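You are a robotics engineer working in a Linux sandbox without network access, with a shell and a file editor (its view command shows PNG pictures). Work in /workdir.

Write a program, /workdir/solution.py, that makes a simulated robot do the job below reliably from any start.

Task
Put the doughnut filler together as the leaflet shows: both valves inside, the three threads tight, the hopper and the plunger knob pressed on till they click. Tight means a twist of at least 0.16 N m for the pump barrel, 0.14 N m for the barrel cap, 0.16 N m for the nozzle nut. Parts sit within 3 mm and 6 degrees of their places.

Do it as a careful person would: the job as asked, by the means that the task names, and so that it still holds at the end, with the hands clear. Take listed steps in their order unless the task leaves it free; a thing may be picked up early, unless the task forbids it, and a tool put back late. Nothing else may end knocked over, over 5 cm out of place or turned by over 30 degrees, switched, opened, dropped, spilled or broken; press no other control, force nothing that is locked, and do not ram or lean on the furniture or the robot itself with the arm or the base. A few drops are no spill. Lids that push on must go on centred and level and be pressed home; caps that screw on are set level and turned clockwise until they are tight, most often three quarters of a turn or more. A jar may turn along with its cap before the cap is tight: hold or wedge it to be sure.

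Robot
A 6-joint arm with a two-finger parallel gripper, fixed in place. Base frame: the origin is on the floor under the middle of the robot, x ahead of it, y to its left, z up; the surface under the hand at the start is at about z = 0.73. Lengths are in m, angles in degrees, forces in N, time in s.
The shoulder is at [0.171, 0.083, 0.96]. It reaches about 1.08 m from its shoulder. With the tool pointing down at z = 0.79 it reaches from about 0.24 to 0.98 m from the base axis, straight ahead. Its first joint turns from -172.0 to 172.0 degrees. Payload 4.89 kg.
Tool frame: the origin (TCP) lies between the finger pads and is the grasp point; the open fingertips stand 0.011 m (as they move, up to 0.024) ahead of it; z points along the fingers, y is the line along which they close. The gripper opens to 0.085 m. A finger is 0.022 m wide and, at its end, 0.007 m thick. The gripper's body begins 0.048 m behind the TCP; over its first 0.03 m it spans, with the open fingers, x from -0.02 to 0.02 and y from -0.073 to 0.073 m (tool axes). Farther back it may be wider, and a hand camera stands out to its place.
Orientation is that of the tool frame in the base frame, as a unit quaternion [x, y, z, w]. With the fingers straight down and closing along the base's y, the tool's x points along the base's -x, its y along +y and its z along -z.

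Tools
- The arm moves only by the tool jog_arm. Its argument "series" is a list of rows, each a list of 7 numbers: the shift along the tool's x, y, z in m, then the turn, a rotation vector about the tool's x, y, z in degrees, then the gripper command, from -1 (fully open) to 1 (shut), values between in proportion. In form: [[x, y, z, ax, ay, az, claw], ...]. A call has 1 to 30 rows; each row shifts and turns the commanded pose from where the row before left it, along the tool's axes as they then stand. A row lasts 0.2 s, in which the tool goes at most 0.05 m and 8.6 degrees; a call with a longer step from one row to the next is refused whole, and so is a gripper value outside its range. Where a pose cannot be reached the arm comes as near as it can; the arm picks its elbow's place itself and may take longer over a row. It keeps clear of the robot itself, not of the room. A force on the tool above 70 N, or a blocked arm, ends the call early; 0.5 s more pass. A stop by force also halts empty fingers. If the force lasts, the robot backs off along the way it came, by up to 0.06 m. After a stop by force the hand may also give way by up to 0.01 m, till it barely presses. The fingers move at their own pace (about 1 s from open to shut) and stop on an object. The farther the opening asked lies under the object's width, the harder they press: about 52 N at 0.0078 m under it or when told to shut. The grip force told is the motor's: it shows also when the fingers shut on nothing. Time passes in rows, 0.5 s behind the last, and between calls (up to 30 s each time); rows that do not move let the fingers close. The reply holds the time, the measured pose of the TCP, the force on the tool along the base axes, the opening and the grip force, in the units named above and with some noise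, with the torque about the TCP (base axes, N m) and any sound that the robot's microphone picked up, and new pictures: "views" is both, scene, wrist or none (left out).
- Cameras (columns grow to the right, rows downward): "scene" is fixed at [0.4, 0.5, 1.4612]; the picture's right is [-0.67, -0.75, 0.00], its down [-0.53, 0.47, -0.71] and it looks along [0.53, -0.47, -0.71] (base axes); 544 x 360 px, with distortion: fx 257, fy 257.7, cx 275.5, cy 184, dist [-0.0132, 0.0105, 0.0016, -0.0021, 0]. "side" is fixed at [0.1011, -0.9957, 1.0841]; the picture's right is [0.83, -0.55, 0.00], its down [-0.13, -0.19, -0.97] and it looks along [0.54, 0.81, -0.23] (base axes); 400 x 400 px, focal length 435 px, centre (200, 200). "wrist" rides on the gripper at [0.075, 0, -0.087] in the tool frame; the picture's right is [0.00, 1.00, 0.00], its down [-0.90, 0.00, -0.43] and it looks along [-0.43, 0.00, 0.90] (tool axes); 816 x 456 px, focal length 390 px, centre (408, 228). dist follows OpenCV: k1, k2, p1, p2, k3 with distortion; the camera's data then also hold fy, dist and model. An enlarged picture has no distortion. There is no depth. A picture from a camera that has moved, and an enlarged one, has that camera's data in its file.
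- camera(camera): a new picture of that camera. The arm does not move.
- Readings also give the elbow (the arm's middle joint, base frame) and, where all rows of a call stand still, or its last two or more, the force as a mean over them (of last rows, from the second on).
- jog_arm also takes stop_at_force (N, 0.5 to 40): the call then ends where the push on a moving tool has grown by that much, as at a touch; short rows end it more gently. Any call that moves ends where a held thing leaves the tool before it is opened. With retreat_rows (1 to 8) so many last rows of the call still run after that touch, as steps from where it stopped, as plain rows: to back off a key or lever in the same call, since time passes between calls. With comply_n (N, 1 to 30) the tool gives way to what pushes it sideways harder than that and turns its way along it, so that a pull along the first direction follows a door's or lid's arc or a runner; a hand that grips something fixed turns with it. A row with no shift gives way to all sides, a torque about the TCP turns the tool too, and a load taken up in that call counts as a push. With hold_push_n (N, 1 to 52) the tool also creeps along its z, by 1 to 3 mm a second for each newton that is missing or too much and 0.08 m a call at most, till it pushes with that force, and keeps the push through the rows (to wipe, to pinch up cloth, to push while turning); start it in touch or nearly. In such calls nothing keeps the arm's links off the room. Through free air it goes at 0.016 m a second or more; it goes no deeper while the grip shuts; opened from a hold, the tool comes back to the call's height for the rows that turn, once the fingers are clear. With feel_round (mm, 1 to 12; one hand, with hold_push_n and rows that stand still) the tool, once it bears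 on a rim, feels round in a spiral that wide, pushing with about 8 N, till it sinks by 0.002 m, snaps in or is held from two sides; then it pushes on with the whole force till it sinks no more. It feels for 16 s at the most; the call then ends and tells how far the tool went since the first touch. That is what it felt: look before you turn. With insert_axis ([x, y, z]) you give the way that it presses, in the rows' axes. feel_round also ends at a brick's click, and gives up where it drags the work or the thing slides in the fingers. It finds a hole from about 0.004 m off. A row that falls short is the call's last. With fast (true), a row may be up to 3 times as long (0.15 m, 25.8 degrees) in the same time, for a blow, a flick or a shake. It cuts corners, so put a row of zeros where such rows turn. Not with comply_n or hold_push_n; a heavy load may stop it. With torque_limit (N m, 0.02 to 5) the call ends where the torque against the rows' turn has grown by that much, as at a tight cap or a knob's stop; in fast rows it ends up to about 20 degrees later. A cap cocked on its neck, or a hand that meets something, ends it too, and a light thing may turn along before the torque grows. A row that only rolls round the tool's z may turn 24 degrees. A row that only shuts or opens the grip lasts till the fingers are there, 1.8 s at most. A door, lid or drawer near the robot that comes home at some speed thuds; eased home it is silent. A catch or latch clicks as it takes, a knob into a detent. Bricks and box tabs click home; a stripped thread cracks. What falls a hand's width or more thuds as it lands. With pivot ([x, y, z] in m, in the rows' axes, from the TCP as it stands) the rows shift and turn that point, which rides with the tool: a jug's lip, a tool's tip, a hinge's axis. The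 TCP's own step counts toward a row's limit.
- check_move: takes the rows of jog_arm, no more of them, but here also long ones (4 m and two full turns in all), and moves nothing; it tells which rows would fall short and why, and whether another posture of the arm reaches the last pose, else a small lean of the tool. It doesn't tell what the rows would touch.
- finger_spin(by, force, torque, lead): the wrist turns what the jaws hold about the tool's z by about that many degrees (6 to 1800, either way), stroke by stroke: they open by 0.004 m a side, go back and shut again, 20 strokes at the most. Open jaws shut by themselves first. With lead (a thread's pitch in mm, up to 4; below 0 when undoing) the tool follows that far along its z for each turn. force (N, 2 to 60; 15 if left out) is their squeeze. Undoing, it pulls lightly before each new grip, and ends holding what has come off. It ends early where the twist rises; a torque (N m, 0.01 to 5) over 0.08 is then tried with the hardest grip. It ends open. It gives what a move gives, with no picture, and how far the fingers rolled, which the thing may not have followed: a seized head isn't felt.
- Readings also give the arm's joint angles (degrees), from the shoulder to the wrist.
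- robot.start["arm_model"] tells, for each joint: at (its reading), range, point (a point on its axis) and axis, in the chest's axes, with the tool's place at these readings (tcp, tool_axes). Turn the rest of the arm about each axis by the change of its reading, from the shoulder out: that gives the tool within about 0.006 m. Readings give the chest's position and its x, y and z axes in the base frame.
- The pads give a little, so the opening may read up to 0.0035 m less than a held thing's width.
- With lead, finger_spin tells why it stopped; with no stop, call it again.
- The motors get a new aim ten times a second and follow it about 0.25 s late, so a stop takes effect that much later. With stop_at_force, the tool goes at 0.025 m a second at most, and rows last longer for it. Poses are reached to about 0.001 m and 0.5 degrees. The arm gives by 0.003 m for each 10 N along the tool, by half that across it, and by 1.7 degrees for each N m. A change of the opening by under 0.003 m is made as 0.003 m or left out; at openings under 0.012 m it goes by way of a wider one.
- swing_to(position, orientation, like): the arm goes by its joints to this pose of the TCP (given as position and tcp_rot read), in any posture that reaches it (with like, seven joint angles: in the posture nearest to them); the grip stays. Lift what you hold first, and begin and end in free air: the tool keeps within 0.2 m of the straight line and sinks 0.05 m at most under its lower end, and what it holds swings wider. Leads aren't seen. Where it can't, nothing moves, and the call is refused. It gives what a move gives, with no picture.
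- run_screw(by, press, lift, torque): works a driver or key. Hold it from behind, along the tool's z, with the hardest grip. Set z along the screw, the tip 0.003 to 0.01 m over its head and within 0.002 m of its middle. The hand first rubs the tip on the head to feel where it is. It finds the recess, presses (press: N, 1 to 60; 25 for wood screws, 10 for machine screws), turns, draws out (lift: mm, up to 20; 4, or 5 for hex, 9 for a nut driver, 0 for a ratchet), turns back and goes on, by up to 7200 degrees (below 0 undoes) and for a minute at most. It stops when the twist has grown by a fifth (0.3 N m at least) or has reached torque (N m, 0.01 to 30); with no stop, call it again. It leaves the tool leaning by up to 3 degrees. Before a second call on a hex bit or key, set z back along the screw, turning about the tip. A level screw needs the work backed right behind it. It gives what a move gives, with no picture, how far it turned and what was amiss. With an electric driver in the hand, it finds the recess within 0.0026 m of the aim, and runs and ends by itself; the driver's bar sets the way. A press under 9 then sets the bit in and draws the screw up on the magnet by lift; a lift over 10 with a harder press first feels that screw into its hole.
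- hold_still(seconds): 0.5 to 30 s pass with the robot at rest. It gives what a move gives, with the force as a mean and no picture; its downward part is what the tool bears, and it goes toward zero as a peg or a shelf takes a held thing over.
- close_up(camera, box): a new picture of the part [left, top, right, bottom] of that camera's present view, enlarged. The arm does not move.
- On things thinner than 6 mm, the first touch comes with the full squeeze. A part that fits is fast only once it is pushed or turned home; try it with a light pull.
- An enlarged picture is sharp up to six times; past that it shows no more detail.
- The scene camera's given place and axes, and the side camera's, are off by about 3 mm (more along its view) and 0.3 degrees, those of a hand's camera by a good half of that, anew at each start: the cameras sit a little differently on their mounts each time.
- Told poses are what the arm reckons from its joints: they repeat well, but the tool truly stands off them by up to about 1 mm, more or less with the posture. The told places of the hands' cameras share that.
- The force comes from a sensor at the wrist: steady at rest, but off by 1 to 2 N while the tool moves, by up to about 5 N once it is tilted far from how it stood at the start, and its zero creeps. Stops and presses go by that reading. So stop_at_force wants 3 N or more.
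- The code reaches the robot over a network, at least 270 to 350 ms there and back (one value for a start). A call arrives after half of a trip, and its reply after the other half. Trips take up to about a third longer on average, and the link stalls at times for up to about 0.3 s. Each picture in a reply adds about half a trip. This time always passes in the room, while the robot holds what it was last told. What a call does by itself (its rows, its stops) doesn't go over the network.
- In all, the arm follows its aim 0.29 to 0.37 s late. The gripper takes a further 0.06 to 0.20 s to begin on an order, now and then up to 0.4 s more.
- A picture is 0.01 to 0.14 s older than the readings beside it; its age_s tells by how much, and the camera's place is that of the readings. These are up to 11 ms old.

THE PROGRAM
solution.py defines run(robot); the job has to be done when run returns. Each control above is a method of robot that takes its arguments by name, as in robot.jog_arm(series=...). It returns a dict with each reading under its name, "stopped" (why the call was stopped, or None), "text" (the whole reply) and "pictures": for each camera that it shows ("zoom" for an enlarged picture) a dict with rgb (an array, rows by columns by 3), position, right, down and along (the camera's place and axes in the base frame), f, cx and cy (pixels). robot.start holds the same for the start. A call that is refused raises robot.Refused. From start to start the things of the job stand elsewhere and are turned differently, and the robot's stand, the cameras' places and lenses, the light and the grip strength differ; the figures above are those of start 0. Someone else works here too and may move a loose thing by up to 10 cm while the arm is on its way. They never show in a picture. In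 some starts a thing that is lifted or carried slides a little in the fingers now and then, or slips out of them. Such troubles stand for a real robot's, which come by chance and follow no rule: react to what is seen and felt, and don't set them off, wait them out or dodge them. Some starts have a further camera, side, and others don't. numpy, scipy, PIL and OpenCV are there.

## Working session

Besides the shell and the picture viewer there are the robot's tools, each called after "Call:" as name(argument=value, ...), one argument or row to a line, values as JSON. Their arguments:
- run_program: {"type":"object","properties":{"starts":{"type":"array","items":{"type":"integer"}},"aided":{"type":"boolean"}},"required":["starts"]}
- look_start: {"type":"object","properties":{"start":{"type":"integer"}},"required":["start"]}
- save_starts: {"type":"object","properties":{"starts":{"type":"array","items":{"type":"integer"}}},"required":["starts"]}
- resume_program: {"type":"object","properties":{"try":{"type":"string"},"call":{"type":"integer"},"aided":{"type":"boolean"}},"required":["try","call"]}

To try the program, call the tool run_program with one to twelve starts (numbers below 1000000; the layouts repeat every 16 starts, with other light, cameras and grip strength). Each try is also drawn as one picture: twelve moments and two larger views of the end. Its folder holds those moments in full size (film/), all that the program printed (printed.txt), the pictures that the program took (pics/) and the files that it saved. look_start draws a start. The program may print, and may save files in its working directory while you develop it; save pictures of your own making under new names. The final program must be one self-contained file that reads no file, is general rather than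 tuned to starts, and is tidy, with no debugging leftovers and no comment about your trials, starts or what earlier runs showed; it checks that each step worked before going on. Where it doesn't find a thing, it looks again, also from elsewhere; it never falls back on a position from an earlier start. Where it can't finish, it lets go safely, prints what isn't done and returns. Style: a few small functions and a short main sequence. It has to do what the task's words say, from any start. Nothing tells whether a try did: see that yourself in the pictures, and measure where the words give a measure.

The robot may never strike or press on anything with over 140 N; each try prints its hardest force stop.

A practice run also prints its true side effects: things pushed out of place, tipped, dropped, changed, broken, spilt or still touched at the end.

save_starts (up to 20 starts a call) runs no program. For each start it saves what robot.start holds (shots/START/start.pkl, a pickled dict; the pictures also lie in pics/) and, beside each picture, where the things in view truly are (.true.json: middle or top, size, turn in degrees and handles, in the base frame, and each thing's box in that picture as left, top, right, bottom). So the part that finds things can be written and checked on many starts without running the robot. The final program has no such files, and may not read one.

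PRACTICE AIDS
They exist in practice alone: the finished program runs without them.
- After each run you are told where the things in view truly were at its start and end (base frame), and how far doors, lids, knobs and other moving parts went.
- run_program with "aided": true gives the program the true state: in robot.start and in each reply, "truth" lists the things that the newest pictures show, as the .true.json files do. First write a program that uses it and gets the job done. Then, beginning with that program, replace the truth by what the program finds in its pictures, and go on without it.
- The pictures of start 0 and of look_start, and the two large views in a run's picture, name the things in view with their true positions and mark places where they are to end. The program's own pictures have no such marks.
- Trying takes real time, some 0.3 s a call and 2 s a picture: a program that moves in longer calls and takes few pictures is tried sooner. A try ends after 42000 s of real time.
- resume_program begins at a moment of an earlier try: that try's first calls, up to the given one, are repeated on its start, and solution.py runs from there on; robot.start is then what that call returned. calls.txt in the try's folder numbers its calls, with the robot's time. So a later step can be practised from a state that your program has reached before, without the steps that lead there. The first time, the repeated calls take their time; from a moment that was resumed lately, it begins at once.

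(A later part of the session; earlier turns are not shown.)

```bash
cd /workdir && cat src/00_geometry.py src/10_parts.py src/20_vision.py
```

```text
"""Puts the doughnut filler together, finding and checking every part with the wrist camera."""
from collections import namedtuple
from contextlib import suppress
from functools import cache, lru_cache
from itertools import islice, product

import cv2
import numpy as np
from scipy.spatial.transform import Rotation

MM = 1e-3
UP = np.array([0.0, 0.0, 1.0])
BENCH = 0.73


class Trouble(Exception):
    """A step did not work."""


# ---------------------------------------------------------------- frames (4 x 4 matrices)

def unit(v):
    return v / (np.linalg.norm(v, axis=-1, keepdims=True) + 1e-12)


def frame(place=(0, 0, 0), turn=(0, 0, 0)):
    """A shift in metres after a turn, given as a rotation vector in degrees."""
    T = np.eye(4)
    T[:3, :3] = Rotation.from_rotvec(np.array(turn, float), degrees=True).as_matrix()
    T[:3, 3] = place
    return T


def about(point, turn):
    return frame(point, turn) @ frame(-np.asarray(point))


def raised(T, height):
    return frame(UP * height) @ T


def apply(T, points):
    return points @ T[:3, :3].T + T[:3, 3]


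def inverse(T):
    return np.linalg.inv(T)


def turn_of(T):
    return Rotation.from_matrix(T[:3, :3]).as_rotvec(degrees=True)


def bearing(v):
    return np.degrees(np.arctan2(v[1], v[0]))


def distance(a, b):
    return np.linalg.norm(a - b)


def wrap(angle):
    return (angle + 180) % 360 - 180


def angle_between(a, b):
    return np.degrees(np.arccos(np.clip(unit(a) @ unit(b), -1, 1)))


def tool_at(place, yaw, lean=0):
    """Fingers down and the camera behind them as seen along yaw; lean swings the fingers ahead."""
    return frame(place, (0, 0, yaw)) @ frame(turn=(0, 180 - lean, 0))


def between(A, B, step, angle):
    """Evenly spaced poses from just after A up to B."""
    shift, turn = B[:3, 3] - A[:3, 3], turn_of(inverse(A) @ B)
    n = max(1, int(np.ceil(max(np.linalg.norm(shift) / step, np.linalg.norm(turn) / angle) - 1e-6)))
    return [frame(shift * k / n) @ A @ frame(turn=turn * k / n) for k in range(1, n + 1)]


# ---------------------------------------------------------------- solids (given in mm)

class Lathe:
    """A body of revolution about z; its outline lists (radius, height) corners."""

    def __init__(self, outline, x=0):
        self.outline = np.array(outline) * MM
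        self.origin = np.array([x * MM, 0, 0])
        self.sides = list(zip(self.outline, np.roll(self.outline, -1, 0)))

    def ring(self, r, z, angles):
        return np.stack(np.broadcast_arrays(r * np.cos(angles), r * np.sin(angles), z), -1) + self.origin

    def hides(self, points, eye):
        """Whether the way from each point to the eye crosses the surface."""
        p, d = points - self.origin, eye - points
        hidden = np.zeros(len(p), bool)
        for (r, z), (r2, z2) in self.sides:
            slope = (r2 - r) / (z2 - z or 1e-6)
            radius, growth = r + slope * (p[:, 2] - z), slope * d[:, 2]
            a = d[:, 0] ** 2 + d[:, 1] ** 2 - growth ** 2
            b = p[:, 0] * d[:, 0] + p[:, 1] * d[:, 1] - radius * growth
            square = b ** 2 - a * (p[:, 0] ** 2 + p[:, 1] ** 2 - radius ** 2)
            for t in (-b + np.outer((-1, 1), np.sqrt(np.abs(square)))) / (a + 1e-15):
                share = (p[:, 2] + t * d[:, 2] - z) / (z2 - z or 1e-6)
                hidden |= (square > 0) & (t > 0.003) & (t < 1) & (share > 0) & (share < 1)
        return hidden

    @cache
    def skin(self, gap):
        return np.vstack([self.ring(r, z, np.linspace(0, 2 * np.pi, int(2 * np.pi * r / gap) + 2))
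                          for a, b in self.sides for r, z in np.linspace(a, b, int(np.hypot(*(b - a)) / gap) + 2)])

    def edges(self, eye):
        """Points and tangents of the corner circles and of the outline lines seen from the eye."""
        eye = eye - self.origin
        for (r, z), (r2, z2) in self.sides:
            if r > 0:
                angles = np.linspace(0, 2 * np.pi, int(np.clip(6000 * r, 30, 100)), endpoint=False)
                yield self.ring(r, z, angles), self.ring(1, 0, angles + np.pi / 2) - self.origin
            if r > 0 and abs(z2 - z) > 2 * MM:
                cosine = (r + (r2 - r) * (eye[2] - z) / (z2 - z)) / np.hypot(*eye[:2])
                for side in (-1, 1) if abs(cosine) < 1 else ():
                    angle = np.arctan2(eye[1], eye[0]) + side * np.arccos(cosine)
                    yield line(self.ring(r, z, angle), self.ring(r2, z2, angle), 1.2 * MM)


class Box:
    def __init__(self, x, y, z):
        self.low, self.high = np.sort([x, y, z]).T * MM
        self.corners = np.array([(a, b, c) for a in x for b in y for c in z]) * MM

    def hides(self, points, eye):
        enters, leaves = np.sort([(self.low - points) / (eye - points), (self.high - points) / (eye - points)], 0)
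        return (np.maximum(enters.max(1), 0) + 0.002 < leaves.min(1)) & (leaves.min(1) < 1)

    @cache
    def skin(self, gap):
        axes = [np.linspace(a, b, int((b - a) / gap) + 2) for a, b in zip(self.low, self.high)]
        points = np.stack(np.meshgrid(*axes), -1).reshape(-1, 3)
        return points[((points == self.low) | (points == self.high)).any(1)]

    def edges(self, eye):
        return [line(self.corners[i], self.corners[i + bit], 5 * MM) for i in range(8) for bit in (1, 2, 4) if not i & bit]


def line(a, b, gap):
    n = int(np.linalg.norm(b - a) / gap) + 2
    return a + np.outer((np.arange(n) + 0.5) / n, b - a), np.tile(unit(b - a), (n, 1))


@cache
def hand_solids(gap):
    """The gripper, so many mm open, with its camera, in the tool frame."""
    half, tip = gap / 2, fingertip(gap * MM) / MM
    solids = [Box((-20, 20), (-55 - 0.45 * half, 55 + 0.45 * half), (-95, -48)), Box((-40, 40), (-40, 40), (-200, -95)),
              Box((-56, -30), (-15, 15), (-120, -78)), Box((38, 102), (-16, 16), (-125, -78))]
    for side in (-1, 1):
        solids += [Box((-11, 11), (side * (half + 0.3), side * (half + 7.5)), (tip - 38, tip)),
                   Box((-11, 11), (side * (half + 7), side * (half + 13)), (tip - 38, tip - 6)),
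                   Box((-20, 20), (side * (half + 2), side * (half + 32)), (-48, tip - 36))]
    return solids


def fingertip(opening):
    """How far the fingertips stand ahead of the TCP."""
    return np.sqrt(0.057 ** 2 - (opening / 2 - 0.005) ** 2) - 0.0327


# ---------------------------------------------------------------- the things on the bench

HOPPER_PORT, BOSS, NOZZLE_PORT = -88, 0, 72
SEAT = [(5.5, 49), (4.6, 48.1), (4.6, 40)]

SOLIDS = {
    "base": [Box((-131.3, 107.3), (-59.2, 59.2), (0, 10)), Box((-118, 94.2), (-29.1, 29.1), (10, 40)),
             Lathe([(21, 40), (21, 60.6), (17, 61), (15.4, 59.4), (15.4, 49)] + SEAT, HOPPER_PORT),
             Lathe([(0, 40), (13, 40), (13, 48.7), (11.7, 50), (0, 50)], BOSS),
             Lathe([(15.9, 40), (15.9, 54.7), (12.7, 55), (11.9, 54.2), (11.9, 49)] + SEAT, NOZZLE_PORT)],
    "valve": [Lathe([(0, 0), (3.1, 0), (3.9, 0.9), (3.9, 8.3), (10.9, 8.3), (10.9, 11.4), (5.9, 11.4), (5.9, 33.5), (4.4, 36), (0, 36)])],
    "nozzle": [Lathe([(10, 0), (15.5, 0), (15.5, 2.7), (12.2, 2.7), (12.2, 23), (3.8, 31.8), (3.8, 80), (2.6, 84), (0, 84),
                      (0, 30), (10, 21)])],
    "nut": [Lathe([(16.6, 0), (20.9, 0), (20.9, 15.3), (20.4, 16), (13.4, 16), (12.7, 14.7), (12.7, 12.4), (16.6, 12.4)])],
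    "barrel": [Lathe([(15, 0), (19, 0), (19, 20), (19.5, 20), (19.5, 50), (19, 50), (19, 75), (15, 75), (13.8, 73.8), (13.8, 1.2)])],
    "piston": [Lathe([(0, 0), (12.7, 0), (12.7, 13.4), (4.9, 13.4), (4.9, 113.4), (3.7, 115), (0, 115)])],
    "cap": [Lathe([(19.4, 0), (24, 0), (24, 15.4), (23.5, 16), (6.4, 16), (5.4, 14.5), (5.4, 12), (19.4, 12)])],
    "spring": [Lathe([(6.1, 0), (8.4, 0), (8.4, 30), (6.1, 30)])],
    "knob": [Lathe([(5, 0), (12, 0), (12, 15.1), (19.8, 15.1), (19.8, 24.3), (18.3, 26.3), (0, 29), (0, 12), (5, 12)])],
    "hopper": [Lathe([(11.8, 0), (15, 0), (15, 11.7), (21, 11.7), (21, 32.7), (47, 71.4), (47, 130.2), (47.7, 131), (45.3, 131),
                      (45.3, 72.4), (18.5, 33.1), (11.8, 33.1)])],
    "lid": [Lathe([(0, 0), (42, 0), (42, 6.5), (49, 6.5), (49, 9.7), (8.2, 12), (8.2, 19.3), (12.6, 19.3), (12.6, 33), (0, 34)])],
    "holder": [Lathe([(0, 0), (26, 0), (26, 4), (18, 4), (18, 22), (14.5, 22), (14.5, 4), (0, 4)])],
    "board": [Box((-65, 65), (-100, 100), (0, 18))],
    "pump": [Lathe([(0, 40), (24, 40), (24, 182), (0, 182)], BOSS), Lathe([(0, 40), (5, 40), (5, 139), (0, 139)], NOZZLE_PORT)],
    "ribs": [Lathe([(0, 20), (19.4, 20)]), Lathe([(0, 50), (19.4, 50)])],
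    "leaflet": [Box((-1, 1), (-210, 210), (0, 300))],
}


class Thing:
    def __init__(self, kind, pose, solids=None):
        self.kind, self.pose, self.solids = kind, pose, solids or SOLIDS[kind]

    @property
    def axis(self):
        return self.pose[:3, 2]

    @property
    def upright(self):
        return self.axis[2] > 0.97

    @property
    def top(self):
        return self.skin(0.01)[:, 2].max()

    @property
    def middle(self):
        skin = self.solids[0].skin(0.05)
        return apply(self.pose, (skin.min(0) + skin.max(0)) / 2 * ((0, 0, 1) if isinstance(self.solids[0], Lathe) else 1))

    @property
    def size(self):
        return np.ptp(self.solids[0].skin(0.05), axis=0).max()

    def at(self, height, x=0):
        """The point on the axis so many mm above the foot."""
        return apply(self.pose, np.array([x, 0, height]) * MM)

    def hides(self, points, eye):
        points, eye = apply(inverse(self.pose), points), apply(inverse(self.pose), eye)
        return np.any([solid.hides(points, eye) for solid in self.solids], 0)

    def skin(self, gap):
        return apply(self.pose, np.vstack([solid.skin(gap) for solid in self.solids]))

    def edges(self, eye):
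        eye = apply(inverse(self.pose), eye)
        points, tangents = map(np.vstack, zip(*[edge for solid in self.solids for edge in solid.edges(eye)]))
        return apply(self.pose, points), tangents @ self.pose[:3, :3].T


# ---------------------------------------------------------------- fitting a thing's edges to pictures

def camera_pose(picture):
    axes = np.column_stack([picture["right"], picture["down"], picture["along"]])
    return frame(picture["position"], Rotation.from_matrix(axes).as_rotvec(degrees=True))


class View:
    """A picture without distortion, with the camera's pose and the hand that hides part of it."""

    def __init__(self, picture, pose, hand=()):
        self.rgb, self.pose, self.hand = picture["rgb"], pose, hand
        self.lens = np.array([[picture["f"], 0, picture["cx"] - 0.5], [0, picture["f"], picture["cy"] - 0.5], [0, 0, 1]])

    @property
    def eye(self):
        return self.pose[:3, 3]

    @property
    def projection(self):
        return self.lens @ inverse(self.pose)[:3]

    def pixels(self, points):
        p = apply(self.projection, points)
        return np.float32(p[..., :2] / np.maximum(p[..., 2:], 1e-3))

    def pixel_size(self, point):
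        return np.linalg.norm(point - self.eye) / self.lens[0, 0]

    def shows(self, points):
        uv = self.pixels(points)
        return ((uv > 3) & (uv < np.array(self.rgb.shape[1::-1]) - 4)).all(-1)

    def cover(self, things, grow):
        """Mask of the pixels that these things take up."""
        mask = np.zeros(self.rgb.shape[:2], np.uint8)
        for thing in things:
            for solid in thing.solids:
                points = apply(thing.pose, solid.skin(0.01))
                ahead = points[(points - self.eye) @ self.pose[:3, 2] > 0.02]
                if len(ahead):
                    cv2.fillConvexPoly(mask, cv2.convexHull(np.int32(self.pixels(ahead))), 1)
        return cv2.dilate(mask, np.ones((2 * grow + 1,) * 2)) > 0

    @lru_cache(16)
    def slopes(self, blur):
        """The products of the picture's gradients, in units of its grain."""
        tone = cv2.GaussianBlur(np.sqrt(np.float32(self.rgb) + 4), (0, 0), blur)
        dy, dx = np.gradient(tone, axis=(0, 1))
        tensor = np.dstack([cv2.transform(product, np.ones((1, 3))) for product in (dx * dx, dx * dy, dy * dy)])
        return tensor / np.float32(np.percentile(tensor[..., 0] + tensor[..., 2], 35) * 10 + (0.06 / blur) ** 2)

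    def edge_strength(self, points, tangents, spots, blur):
        """How clearly edges run at spots[i] the way the edge at points[i] does."""
        tx, ty = unit(self.pixels(points + tangents * MM) - self.pixels(points)).T[..., None]
        xx, xy, yy = cv2.remap(self.slopes(max(1, round(blur))), self.pixels(spots), None, cv2.INTER_CUBIC).transpose(2, 0, 1)
        along = xx * tx * tx + 2 * xy * tx * ty + yy * ty * ty
        return np.maximum(xx + yy - 5 * along, 0)


def visible_edges(view, thing, others):
    points, tangents = thing.edges(view.eye)
    keep = view.shows(points) & (points[:, 2] > BENCH - 3 * MM)
    for other in [thing, *view.hand[:1], *others]:
        if np.linalg.norm(other.middle - thing.middle) < 0.3:
            keep[keep] = ~other.hides(points[keep], view.eye)
    return points[keep], tangents[keep]


def edge_gaps(view, thing, others, reach):
    """Visible edge points, their normals, the gaps to the edges in the picture, and weights."""
    points, tangents = visible_edges(view, thing, others)
    if len(points) < 10:
        return np.zeros((0, 3)), np.zeros((0, 3)), np.zeros(0), np.zeros(0)
    normals = unit(np.cross(tangents, view.eye - points))
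    pixel = view.pixel_size(points.mean(0))
    steps = np.linspace(-1, 1, 61) * max(2 * reach, 3 * pixel)
    strength = view.edge_strength(points, tangents, points[:, None] + normals[:, None] * steps[:, None], reach / pixel / 6)
    clarity = strength / (1 + strength)
    peaks = (strength >= np.roll(strength, 1, 1)) & (strength > np.roll(strength, -1, 1))
    peaks[:, [0, -1]] = False
    best = np.argmax(peaks * clarity * np.exp(-2 * (steps / steps[-1]) ** 2), 1)
    return points, normals, steps[best], (peaks * clarity)[np.arange(len(best)), best]


def robust_solve(jacobian, gaps, weights, scale, prior, so_far):
    """The change that best closes the gaps, where a total change of prior's size is to be expected."""
    change = np.zeros(len(prior))
    for _ in range(6):
        w = weights / (1 + ((gaps - jacobian @ change) / scale) ** 2) / scale ** 2 / 4
        change = np.linalg.solve(jacobian.T * w @ jacobian + np.diag(prior ** -2.0), jacobian.T @ (w * gaps) - so_far / prior ** 2)
    return change


def motion_rows(points, normals, axes):
    """How far a shift (m) and a turn (degrees) in these axes carry the points along their normals."""
    points, normals = apply(inverse(axes), points), normals @ axes[:3, :3]
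    return np.hstack([normals, np.radians(np.cross(points, normals))])


def moved_in(axes, motion):
    return axes @ motion @ inverse(axes)


def moved(pose, axes, change):
    return moved_in(axes, frame(change[:3], change[3:6])) @ pose


def fit(thing, views, others, axes, play, reaches=(1.5, 0.8, 0.4, 0.3)):
    """Moves the thing onto its edges, by about play (mm, degrees) in the axes; tells the share that match."""
    prior, total = np.array(play) * [MM, MM, MM, 1, 1, 1], np.zeros(6)
    pixel = min(view.pixel_size(thing.at(0)) for view in views)
    for reach in reaches:
        points, normals, gaps, weights = map(np.concatenate, zip(*[edge_gaps(v, thing, others, reach * MM) for v in views]))
        if len(points) == 0:
            return 0.0
        jacobian = motion_rows(points, normals, axes)
        change = robust_solve(jacobian, gaps, weights, max(reach * MM, pixel) / 2, prior, total)
        thing.pose, total = moved(thing.pose, axes, change), total + change
    return weights @ np.exp(-((gaps - jacobian @ change) / max(0.5 * MM, pixel)) ** 2) / (len(gaps) + 15 * len(views))


def right_way_round(barrel, views):
    """The barrel's pose, turned end for end if its ribs, which lie nearer to its foot, say so."""
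    poses = [barrel.pose, barrel.pose @ about(UP * barrel.size / 2, (180, 0, 0))]
    return max(poses, key=lambda pose: fit(Thing("ribs", pose), views, [barrel], pose, (0.2, 0.2, 0.7, 0.01, 0.01, 0.01), (0.8, 0.4)))


def calibrate(base, views, camera):
    """Fits the base, and the camera's seat on the hand, to views from several sides; gives the seat's correction."""
    prior = np.array([5 * MM, 5 * MM, 1e-6, 1e-3, 1e-3, 3, 2 * MM, 2 * MM, 2.5 * MM, 0.2, 0.2, 0.2])
    mount, total, lens = np.eye(4), np.zeros(12), frame(camera[:3, 3])
    for reach in (3, 2, 1.5, 1, 0.7, 0.5, 0.4, 0.3):
        ports, rows = Thing("base", base.pose, base.solids[2:]), []
        for view in views:
            points, normals, gaps, weights = edge_gaps(view, base if reach > 1 else ports, [], reach * MM)
            rows.append(np.column_stack([motion_rows(points, normals, base.pose),
                                         -motion_rows(points, normals, view.hand[0].pose @ lens), gaps, weights]))
        rows = np.vstack(rows)
        change = robust_solve(rows[:, :12], rows[:, 12], rows[:, 13], reach * MM / 2, prior, total)
        base.pose, mount, total = moved(base.pose, base.pose, change), moved(mount, lens, change[6:]), total + change
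        for view in views:
            view.pose = moved(view.pose, view.hand[0].pose @ lens, change[6:])
    return mount
```

```bash
cd /workdir && cat src/30_survey.py src/40_arm.py
```

```text
# ---------------------------------------------------------------- finding the things on the bench

CELL, LAYER = 0.004, 0.008
CORNER, CELLS = np.array([0.0, -0.95, BENCH]), (480, 300)
COLOURS = ["grey", "dark", "red", "brass", "green"]

# Colour, and the tilts at which a thing rests on the bench; the first ones are the usual ones.
LOOKS = {
    "base": ("grey", [0], []), "leaflet": ("grey", [28], []), "board": ("grey", [0], []),
    "hopper": ("grey", [0, 68, 84], [180]), "lid": ("red", [0], [148, 180]), "barrel": ("grey", [0, 90], []),
    "holder": ("grey", [0], []), "cap": ("dark", [0], [90, 180]), "knob": ("red", [0], [64, 90, 180]),
    "nut": ("brass", [0], [90, 180]), "piston": ("grey", [0], [94]), "nozzle": ("grey", [0], [99]),
    "spring": ("grey", [0], [90]), "valve": ("green", [0], [103]),
}

# Where in another thing a part may stand.
STANDS = {("piston", "holder"): [(0, 0, 4)], ("hopper", "board"): [(13, -45, 6.5), (-13, 45, 6.5)],
          ("valve", "board"): [(13, -45, 4), (-13, 45, 4)]}


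def ramp(value, zero, one):
    return np.clip((value - zero) / (one - zero), 0, 1)


def tints(rgb):
    red, green, blue = np.log(np.float32(rgb) + 2).transpose(2, 0, 1)
    return np.dstack([red - green, blue - green, green])


def bench_tint(views):
    samples = np.vstack([tints(view.rgb[::5, ::5]).reshape(-1, 3) for view in views])
    counts, reds, blues = np.histogram2d(samples[:, 0], samples[:, 1], 30, [(-0.6, -0.06), (-0.5, 0.1)])
    i, j = np.unravel_index(counts.argmax(), counts.shape)
    return np.median(samples[np.hypot(samples[:, 0] - reds[i], samples[:, 1] - blues[j]) < 0.08], 0)


def colours(view, bench):
    """How much each pixel is of each of COLOURS, and last, of the bench's colour."""
    red, blue, light = (tints(cv2.GaussianBlur(view.rgb, (0, 0), 0.6)) - bench).transpose(2, 0, 1)
    shade = ramp(light, -0.2, -1)
    bare = ramp(np.hypot(red + 0.1 * shade, blue + 0.06 * shade), 0.12 + 0.04 * shade, 0.05 + 0.04 * shade)
    grey = (1 - bare) * ramp(np.hypot(red - 0.18, blue - 0.1), 0.28, 0.18)
    return np.float32(np.dstack([grey, grey * ramp(light, 0, -0.4), ramp(red, 0.5, 0.8) * ramp(blue, -0.3, -0.1),
                                 ramp(red, 0.15, 0.3) * ramp(blue, -0.15, -0.45), ramp(red, -0.12, -0.3), bare]))


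def has_colour(thing, views, bench):
    """Whether the thing's colour, unless that is grey, shows at its place in the views."""
    colour = COLOURS.index(LOOKS[thing.kind][0])
    return not colour or np.concatenate([colours(view, bench)[view.cover([thing], 0), colour] for view in views]).mean() > 0.27


def onto_level(view, image, height):
    """The image as it falls on the grid of cells at a height above the bench."""
    cells = np.array([[CELL, 0, CORNER[0]], [0, CELL, CORNER[1]], [0, 0, BENCH + height], [0, 0, 1]])
    mapping = view.projection @ cells
    level = cv2.warpPerspective(image, mapping, CELLS[::-1], flags=cv2.INTER_LINEAR | cv2.WARP_INVERSE_MAP)
    rows, columns = np.ogrid[:CELLS[0], :CELLS[1]]
    level[mapping[2, 0] * columns + mapping[2, 1] * rows + mapping[2, 2] <= 0] = 0
    return level


def cells_of(points):
    column, row = np.round((points[..., :2] - CORNER[:2]) / CELL).astype(int).T
    return np.clip(row.T, 0, CELLS[0] - 1), np.clip(column.T, 0, CELLS[1] - 1)


def widened(heights, by):
    size = 2 * round(by / CELL) + 1
    return cv2.dilate(heights, cv2.getStructuringElement(cv2.MORPH_ELLIPSE, (size, size)))


def height_map(things):
    heights = np.zeros(CELLS, np.float32)
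    for thing in things:
        skin = thing.skin(0.003)
        np.maximum.at(heights, cells_of(skin), np.float32(skin[:, 2] - BENCH))
    return heights


def floors_of(things):
    return height_map([thing for thing in things if thing.kind in ("base", "board")])


def resting(kind, tilt):
    """The thing lying on the bench at this tilt, with its middle over the origin."""
    thing = Thing(kind, frame(turn=(0, tilt, 0)))
    low, high = np.percentile(thing.skin(0.004), (0, 100), 0)
    return frame(-(low + high) / 2 * (1, 1, 0) + UP * (BENCH - low[2])) @ thing.pose


def ring_around(points):
    """Spots just outside these points as seen from above, about as many to each side."""
    corners = points[cv2.convexHull(np.float32(points[:, :2]), returnPoints=False)[:, 0]]
    ring = np.vstack([line(a, b, CELL)[0] + 2 * CELL * unit(np.cross(b - a, UP)) for a, b in zip(corners, np.roll(corners, -1, 0))])
    bearings = bearing(((ring - (ring.min(0) + ring.max(0)) / 2)[:, :2] / np.ptp(ring[:, :2], axis=0)).T)
    return ring[[np.argmin(np.abs(wrap(bearings - b))) for b in range(0, 360, 9)]]


def settle(thing, views, others, reaches=(1.5, 0.8, 0.4, 0.3)):
    """Fits a thing that rests on something."""
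    play = (5, 5, 0.02, 0.02, 0.02, 5) if abs(thing.axis[2]) > 0.9999 else (5, 5, 0.5, 3, 3, 8)
    return fit(thing, views, others, frame(thing.middle), play, reaches)


def settle_any_way(thing, views, others):
    """Fits a thing that may have toppled, turned over or come to lean on something."""
    floors, heading = floors_of(others), bearing(thing.axis)
    place = thing.middle * (1, 1, 0) + UP * floors[cells_of(thing.middle)]
    rests = {(tilt, heading + turn * (tilt % 180 > 0)) for tilt in sum(LOOKS[thing.kind][1:], []) for turn in (0, 180)}
    poses = [thing.pose, *(frame(place, UP * turn) @ resting(thing.kind, tilt) for tilt, turn in rests if thing.kind in GRIPS)]
    guesses = [Thing(thing.kind, pose) for pose in poses]
    scores = [settle(guess, views, others, (4, 2.5, 1.5, 0.8, 0.4)) for guess in guesses]
    leaning = Thing(thing.kind, guesses[np.argmax(scores)].pose)
    score = fit(leaning, views, others, frame(leaning.middle), (5, 5, 5, 15, 15, 15), (8, 6, 4, 2.5, 1.5, 0.8, 0.4)) - 0.12
    skin = leaning.skin(0.004)
    scores.append(score * (np.mean(skin[:, 2] < BENCH + floors[cells_of(skin)] - 3 * MM) < 0.03))
    thing.pose = [*guesses, leaning][np.argmax(scores)].pose
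    if thing.kind == "barrel" and not thing.upright:
        thing.pose = right_way_round(thing, views)
    return max(scores)


class Survey:
    """What several views agree on: the colour of each cell of the space above the bench."""

    def __init__(self, views, bench):
        self.views, self.images = views, []
        sums, best = np.zeros((14, *CELLS, len(COLOURS) + 2), np.float32), 0
        for view in views:
            seen = np.float32(~view.cover(view.hand, 4))[..., None]
            image = np.dstack([colours(view, bench) * seen, seen])
            for k, layer in enumerate(sums):
                layer += onto_level(view, image, k * LAYER)
            best = np.maximum(best, onto_level(view, image, 0)[..., -2:])
            self.images.append(np.float16(image[..., -2:]))
        sums /= sums[..., -1:] + 0.2
        self.volume, (self.bare, self.seen) = np.moveaxis(sums[..., :-1], -1, 0), np.moveaxis(best, -1, 0)

    def guesses(self, kind, tilt, known, floors):
        """Scores and poses, on the floors' heights, at which the thing has its colour all over and the bench around it."""
        thing, colour = Thing(kind, resting(kind, tilt)), LOOKS[kind][0]
        skin, boxy = np.random.default_rng(0).permutation(thing.skin(0.003)), isinstance(thing.solids[0], Box)
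        skin[:, 2] = np.minimum(skin[:, 2], BENCH + (LAYER if boxy else 0.1))
        alike = widened(height_map([o for o in known if LOOKS[o.kind][0] == colour or o.kind == "leaflet"]), CELL) > 0
        taken = widened(height_map(known), CELL) > 0
        inside = np.ascontiguousarray((self.volume[COLOURS.index(colour)] + 1j) * np.float32(np.where(alike, 0.1, 1)))
        inside[(np.arange(len(inside))[:, None, None] + 0.7) * LAYER < height_map(known)] = 1j - 1
        outside = np.ascontiguousarray(np.where(taken, np.complex64(0.07 + 0.1j), np.minimum(2 * self.volume[-1], 1) + 1j))
        stride = 1 if thing.size < 0.1 else 2
        likely = (self.volume[COLOURS.index(colour), :4].max(0) > 0.15) & (widened(self.bare, 0.02 + thing.size / 4) > 0.9)
        rows, columns = stride * np.array(np.nonzero((likely | (floors > 0))[::stride, ::stride]))
        cells = np.int32(np.ravel_multi_index((np.int32(floors[rows, columns] / LAYER + 0.5), rows, columns), inside.shape))
        turns = np.arange(0, 360, min(10, 1 / thing.size)) if tilt % 180 or boxy else np.zeros(1)
        scores, ring = np.ones((len(turns), len(rows)), np.float32), ring_around(skin)
        for k, turn in enumerate(turns):
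            for points, image, power in ((skin[:100], inside, 3 if boxy else 1), (ring, outside, 2)):
                steps = np.round(apply(frame(-UP * BENCH, (0, 0, turn)), points) / (CELL, CELL, LAYER))
                offsets = np.int32(steps @ (1, CELLS[1], CELLS[0] * CELLS[1]))
                mean = image.take(cells[:, None] + offsets, mode="clip").mean(1)
                scores[k] *= np.maximum(mean.real / (mean.imag + 0.07), 0) ** power
        while scores.size and scores.max() > 0.02:
            k, best = np.unravel_index(scores.argmax(), scores.shape)
            place = CORNER * (1, 1, 0) + (columns[best] * CELL, rows[best] * CELL, floors[rows[best], columns[best]])
            if kind != "leaflet" or abs(wrap(turns[k] - bearing(place))) < 70:
                yield scores[k, best], frame(place, (0, 0, turns[k])) @ thing.pose
            scores[np.ix_(np.abs(wrap(turns - turns[k])) < 15, np.hypot(rows - rows[best], columns - columns[best]) < 4)] = 0

    def match(self, thing, known):
        """Fits the thing to the nearest views; tells the share of its edges that match."""
        views = sorted((v for v in self.views if v.shows(thing.middle)), key=lambda v: v.pixel_size(thing.middle))[:5]
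        score = settle(thing, views, known, np.geomspace(2 + min(50 * thing.size, 7), 1, 5)) if views else 0
        return settle(thing, views, known, (4, 3, 2, 1.5, 1)) if score > 0.17 else score

    def find(self, kind, known, fallen=False):
        """How well the best matching thing of this kind matches, and that thing; fallen, it may lie any way and on others."""
        tilts, count = (sum(LOOKS[kind][1:], []), 60) if fallen else (LOOKS[kind][1], 15)
        floors = floors_of(known if fallen and kind in GRIPS else [])

        def poses():
            yield from ((1, other.pose @ frame(np.array(place) * MM)) for other in known for place in STANDS.get((kind, other.kind), ()))
            guesses = [guess for tilt in tilts for guess in islice(self.guesses(kind, tilt, known, floors), count)]
            guesses.sort(key=lambda guess: -guess[0])
            yield from ((score / guesses[0][0] if fallen else 1, pose) for score, pose in guesses[:2 * count])
            yield from [(weight, about(t.middle, UP * turn) @ t.pose) for _, t, weight in found[:3] for turn in (-10, 10, -20, 20)]

        found = []
        for weight, pose in poses():
            thing = Thing(kind, pose)
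            score = weight * self.match(thing, known)
            if all(distance(thing.middle, other.middle) > 0.015 for other in known):
                found = sorted([*found, (score, thing, weight)], key=lambda f: -f[0])
            if len(found) > 6 and found[0][0] > 0.38:
                break
        return found[0][:2] if found else (0, None)

    def clutter(self, known):
        """Heights of whatever else stands about: nothing stands where some view sees the bench or a known thing."""
        bare = [np.float32(np.maximum(image[..., 0], view.cover(known, 4) * image[..., 1])) for view, image in zip(self.views, self.images)]
        top = np.argwhere(cv2.erode(self.bare, np.ones((5, 5))) > 0.9)[:, ::-1]
        blocked = self.seen > 0.9
        floor = hull_mask([*top, cells_of(np.zeros(3))[::-1]]) & ~hull_mask(top)
        blocked &= ~floor & (widened(np.float32(hull_mask(top)), 0.06) > 0)
        tall = cv2.blur(self.volume[0, 0], (9, 9)) > 0.5
        heights = np.zeros(CELLS, np.float32)
        for height in np.arange(0, 0.3, 0.015):
            blocked &= np.max([onto_level(view, image, height) for view, image in zip(self.views, bare)], 0) < 0.5
            heights += 0.015 * (blocked & (tall | (height < 0.085)))
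        return cv2.morphologyEx(heights, cv2.MORPH_OPEN, np.ones((3, 3)))


def hull_mask(cells):
    return cv2.fillConvexPoly(np.zeros(CELLS, np.uint8), cv2.convexHull(np.int32(cells)), 1) > 0


# ---------------------------------------------------------------- the arm

SHOULDER = np.array([0.06, 0.0, 0.96])
WRIST, SIDESTEP, LINK = 0.242, 0.134, 0.1
GIVE = np.array([0.15, 0.15, 0.3]) * MM


def posture(T):
    """Waist angle, reach and height of the wrist, and the three wrist angles for a pose of the tool."""
    wrist = T[:3, 3] - WRIST * T[:3, 2] - SHOULDER
    reach = np.sqrt(max(wrist[0] ** 2 + wrist[1] ** 2 - SIDESTEP ** 2, 1e-4))
    waist = bearing(wrist) - bearing((reach, SIDESTEP))
    turn = Rotation.from_matrix(tool_at(SHOULDER, waist)[:3, :3].T @ T[:3, :3])
    return np.array([waist, reach, wrist[2], *turn.as_euler("YXZ", degrees=True)])


def pose_of(q):
    turn = Rotation.from_euler("YXZ", q[3:], degrees=True).as_rotvec(degrees=True)
    return tool_at(SHOULDER, q[0]) @ frame((-q[1], SIDESTEP, -q[2]), turn) @ frame(UP * WRIST)


def wrist_links(T):
    """Points along the middle of the wrist and the forearm's end, and how hard the pose is to reach (1: not at all)."""
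    waist, reach, height, pitch, roll, spin = posture(T)
    joint = np.array([reach - LINK * np.cos(np.radians(pitch)), 0, height + LINK * np.sin(np.radians(pitch))])
    points = [(reach, SIDESTEP, height), joint + (0, SIDESTEP, 0), joint + (0, SIDESTEP / 2, 0), joint, 0.8 * joint]
    span = np.linalg.norm(joint)
    strain = max(ramp(span, 0.74, 0.805), ramp(span, 0.25, 0.17), ramp(reach, 0.22, 0.14), abs(spin / 172) ** 3, abs(roll / 70) ** 3)
    return apply(frame(SHOULDER, (0, 0, waist)), np.array(points)), strain


class Arm:
    """The robot, with what it holds. Moves start from the measured pose."""

    def __init__(self, robot):
        self.robot, self.claw = robot, -1.0
        self.held = self.in_hand = None
        self.clicked = False
        self.mount = np.eye(4)
        self.read(robot.start)
        self.camera = inverse(self.pose) @ camera_pose(robot.start["pictures"]["wrist"])

    def read(self, reply):
        self.reply, self.opening, self.force = reply, reply["opening"], np.array(reply["force"])
        sounds = reply["text"].partition("heard:")[2].partition("\n")[0]
        self.clicked = "snap" in sounds or "click" in sounds or self.clicked and "pop" not in sounds
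        self.note(frame(reply["position"], Rotation.from_quat(reply["tcp_rot"]).as_rotvec(degrees=True)))

    def note(self, pose):
        self.pose = pose
        if self.held:
            self.held.pose = pose @ self.in_hand

    def hold(self, thing):
        """Notes that the thing rides with the tool, its y axis put along the fingers' closing line."""
        in_hand = inverse(self.pose) @ thing.pose
        self.held, self.in_hand = thing, in_hand @ frame(turn=UP * (bearing(in_hand[1, :2]) - 90))

    def holding(self, pose):
        """The tool's pose at which the held thing has this pose."""
        return pose @ inverse(self.in_hand)

    @property
    def gripping(self):
        return self.reply["finger_force"] > 8 and self.opening > 1.2 * MM

    def move(self, *poses, step=0.04, angle=8, **options):
        """Goes through the poses in straight lines; tells why it was stopped, if it was."""
        path = [self.pose]
        for pose in poses:
            path += between(path[-1], pose, step, angle)
        shifts = [inverse(a) @ b for a, b in zip(path, path[1:])]
        rows = [[*T[:3, 3].tolist(), *turn_of(T).tolist(), self.claw] for T in shifts]
        for first in range(0, len(rows), 30):
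            self.read(self.robot.jog_arm(series=rows[first:first + 30], **options))
            if self.reply["stopped"]:
                return self.reply["stopped"]

    def stay(self, rows=2, **options):
        self.read(self.robot.jog_arm(series=[[0, 0, 0, 0, 0, 0, self.claw]] * rows, **options))

    def turn(self, point, degrees, rate, lead=0.0, **options):
        """Turns clockwise about the upright line through the point, sinking by lead for each turn."""
        rows = max(1, round(abs(degrees) / rate))
        down = -self.pose[2, :3] * degrees / rows
        row = [*(down * lead / 360).tolist(), *down.tolist(), self.claw]
        self.read(self.robot.jog_arm(series=[row] * rows, pivot=apply(inverse(self.pose), point).tolist(), **options))
        return self.reply["stopped"]

    def push(self, force, **options):
        """Pushes straight down with this force."""
        self.stay(12, hold_push_n=force, insert_axis=(-self.pose[2, :3]).tolist(), **options)

    def load(self, point, readings=1):
        """The force on the resting tool, and the torque about the point."""
        loads = []
        for _ in range(readings):
            self.stay(2)
            loads.append([*self.force, *(self.reply["ft_torque"] + np.cross(self.pose[:3, 3] - point, self.force))])
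        return np.mean(loads, 0)

    def relax(self, zero, push=0):
        """Gives way until the tool only pushes down, with this force; zero is the reading in free air."""
        for _ in range(3):
            force = self.load(self.pose[:3, 3])[:3] - zero[:3] - UP * push
            if np.linalg.norm(force) < 2:
                return
            self.move(frame(force * GIVE) @ self.pose)

    def aim(self, pose):
        """Goes to a nearby pose as exactly as it can."""
        for _ in range(3):
            self.move(pose, pose, pose, step=0.02, angle=4)
            if distance(self.pose[:3, 3], pose[:3, 3]) < 0.35 * MM:
                return

    def fingers(self, opening):
        self.claw = float(np.clip(1 - 2 * opening / 0.085, -1, 1))
        self.stay(3)

    def look(self, point=None, span=0.06):
        """The wrist camera's view, or with a point, the part of it that is so high around that point."""
        self.stay(1)
        if point is None:
            picture = self.robot.camera(camera="wrist")["pictures"]["wrist"]
        else:
            view = View(self.robot.start["pictures"]["wrist"], self.pose @ self.camera)
            size = np.array(view.rgb.shape[1::-1])
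            half = size / 2 * np.clip(span / view.pixel_size(point) / size[1], 1 / 6, 1)
            middle = np.clip(view.pixels(point), half, size - half)
            box = np.round([*(middle - half), *(middle + half)]).tolist()
            picture = self.robot.close_up(camera="wrist", box=box)["pictures"]["zoom"]
        self.note(camera_pose(picture) @ inverse(self.camera))
        hand = [Thing("hand", self.pose, hand_solids(round(self.opening / MM)))]
        return View(picture, self.pose @ self.mount @ self.camera, hand + ([Thing(self.held.kind, self.held.pose)] if self.held else []))
```

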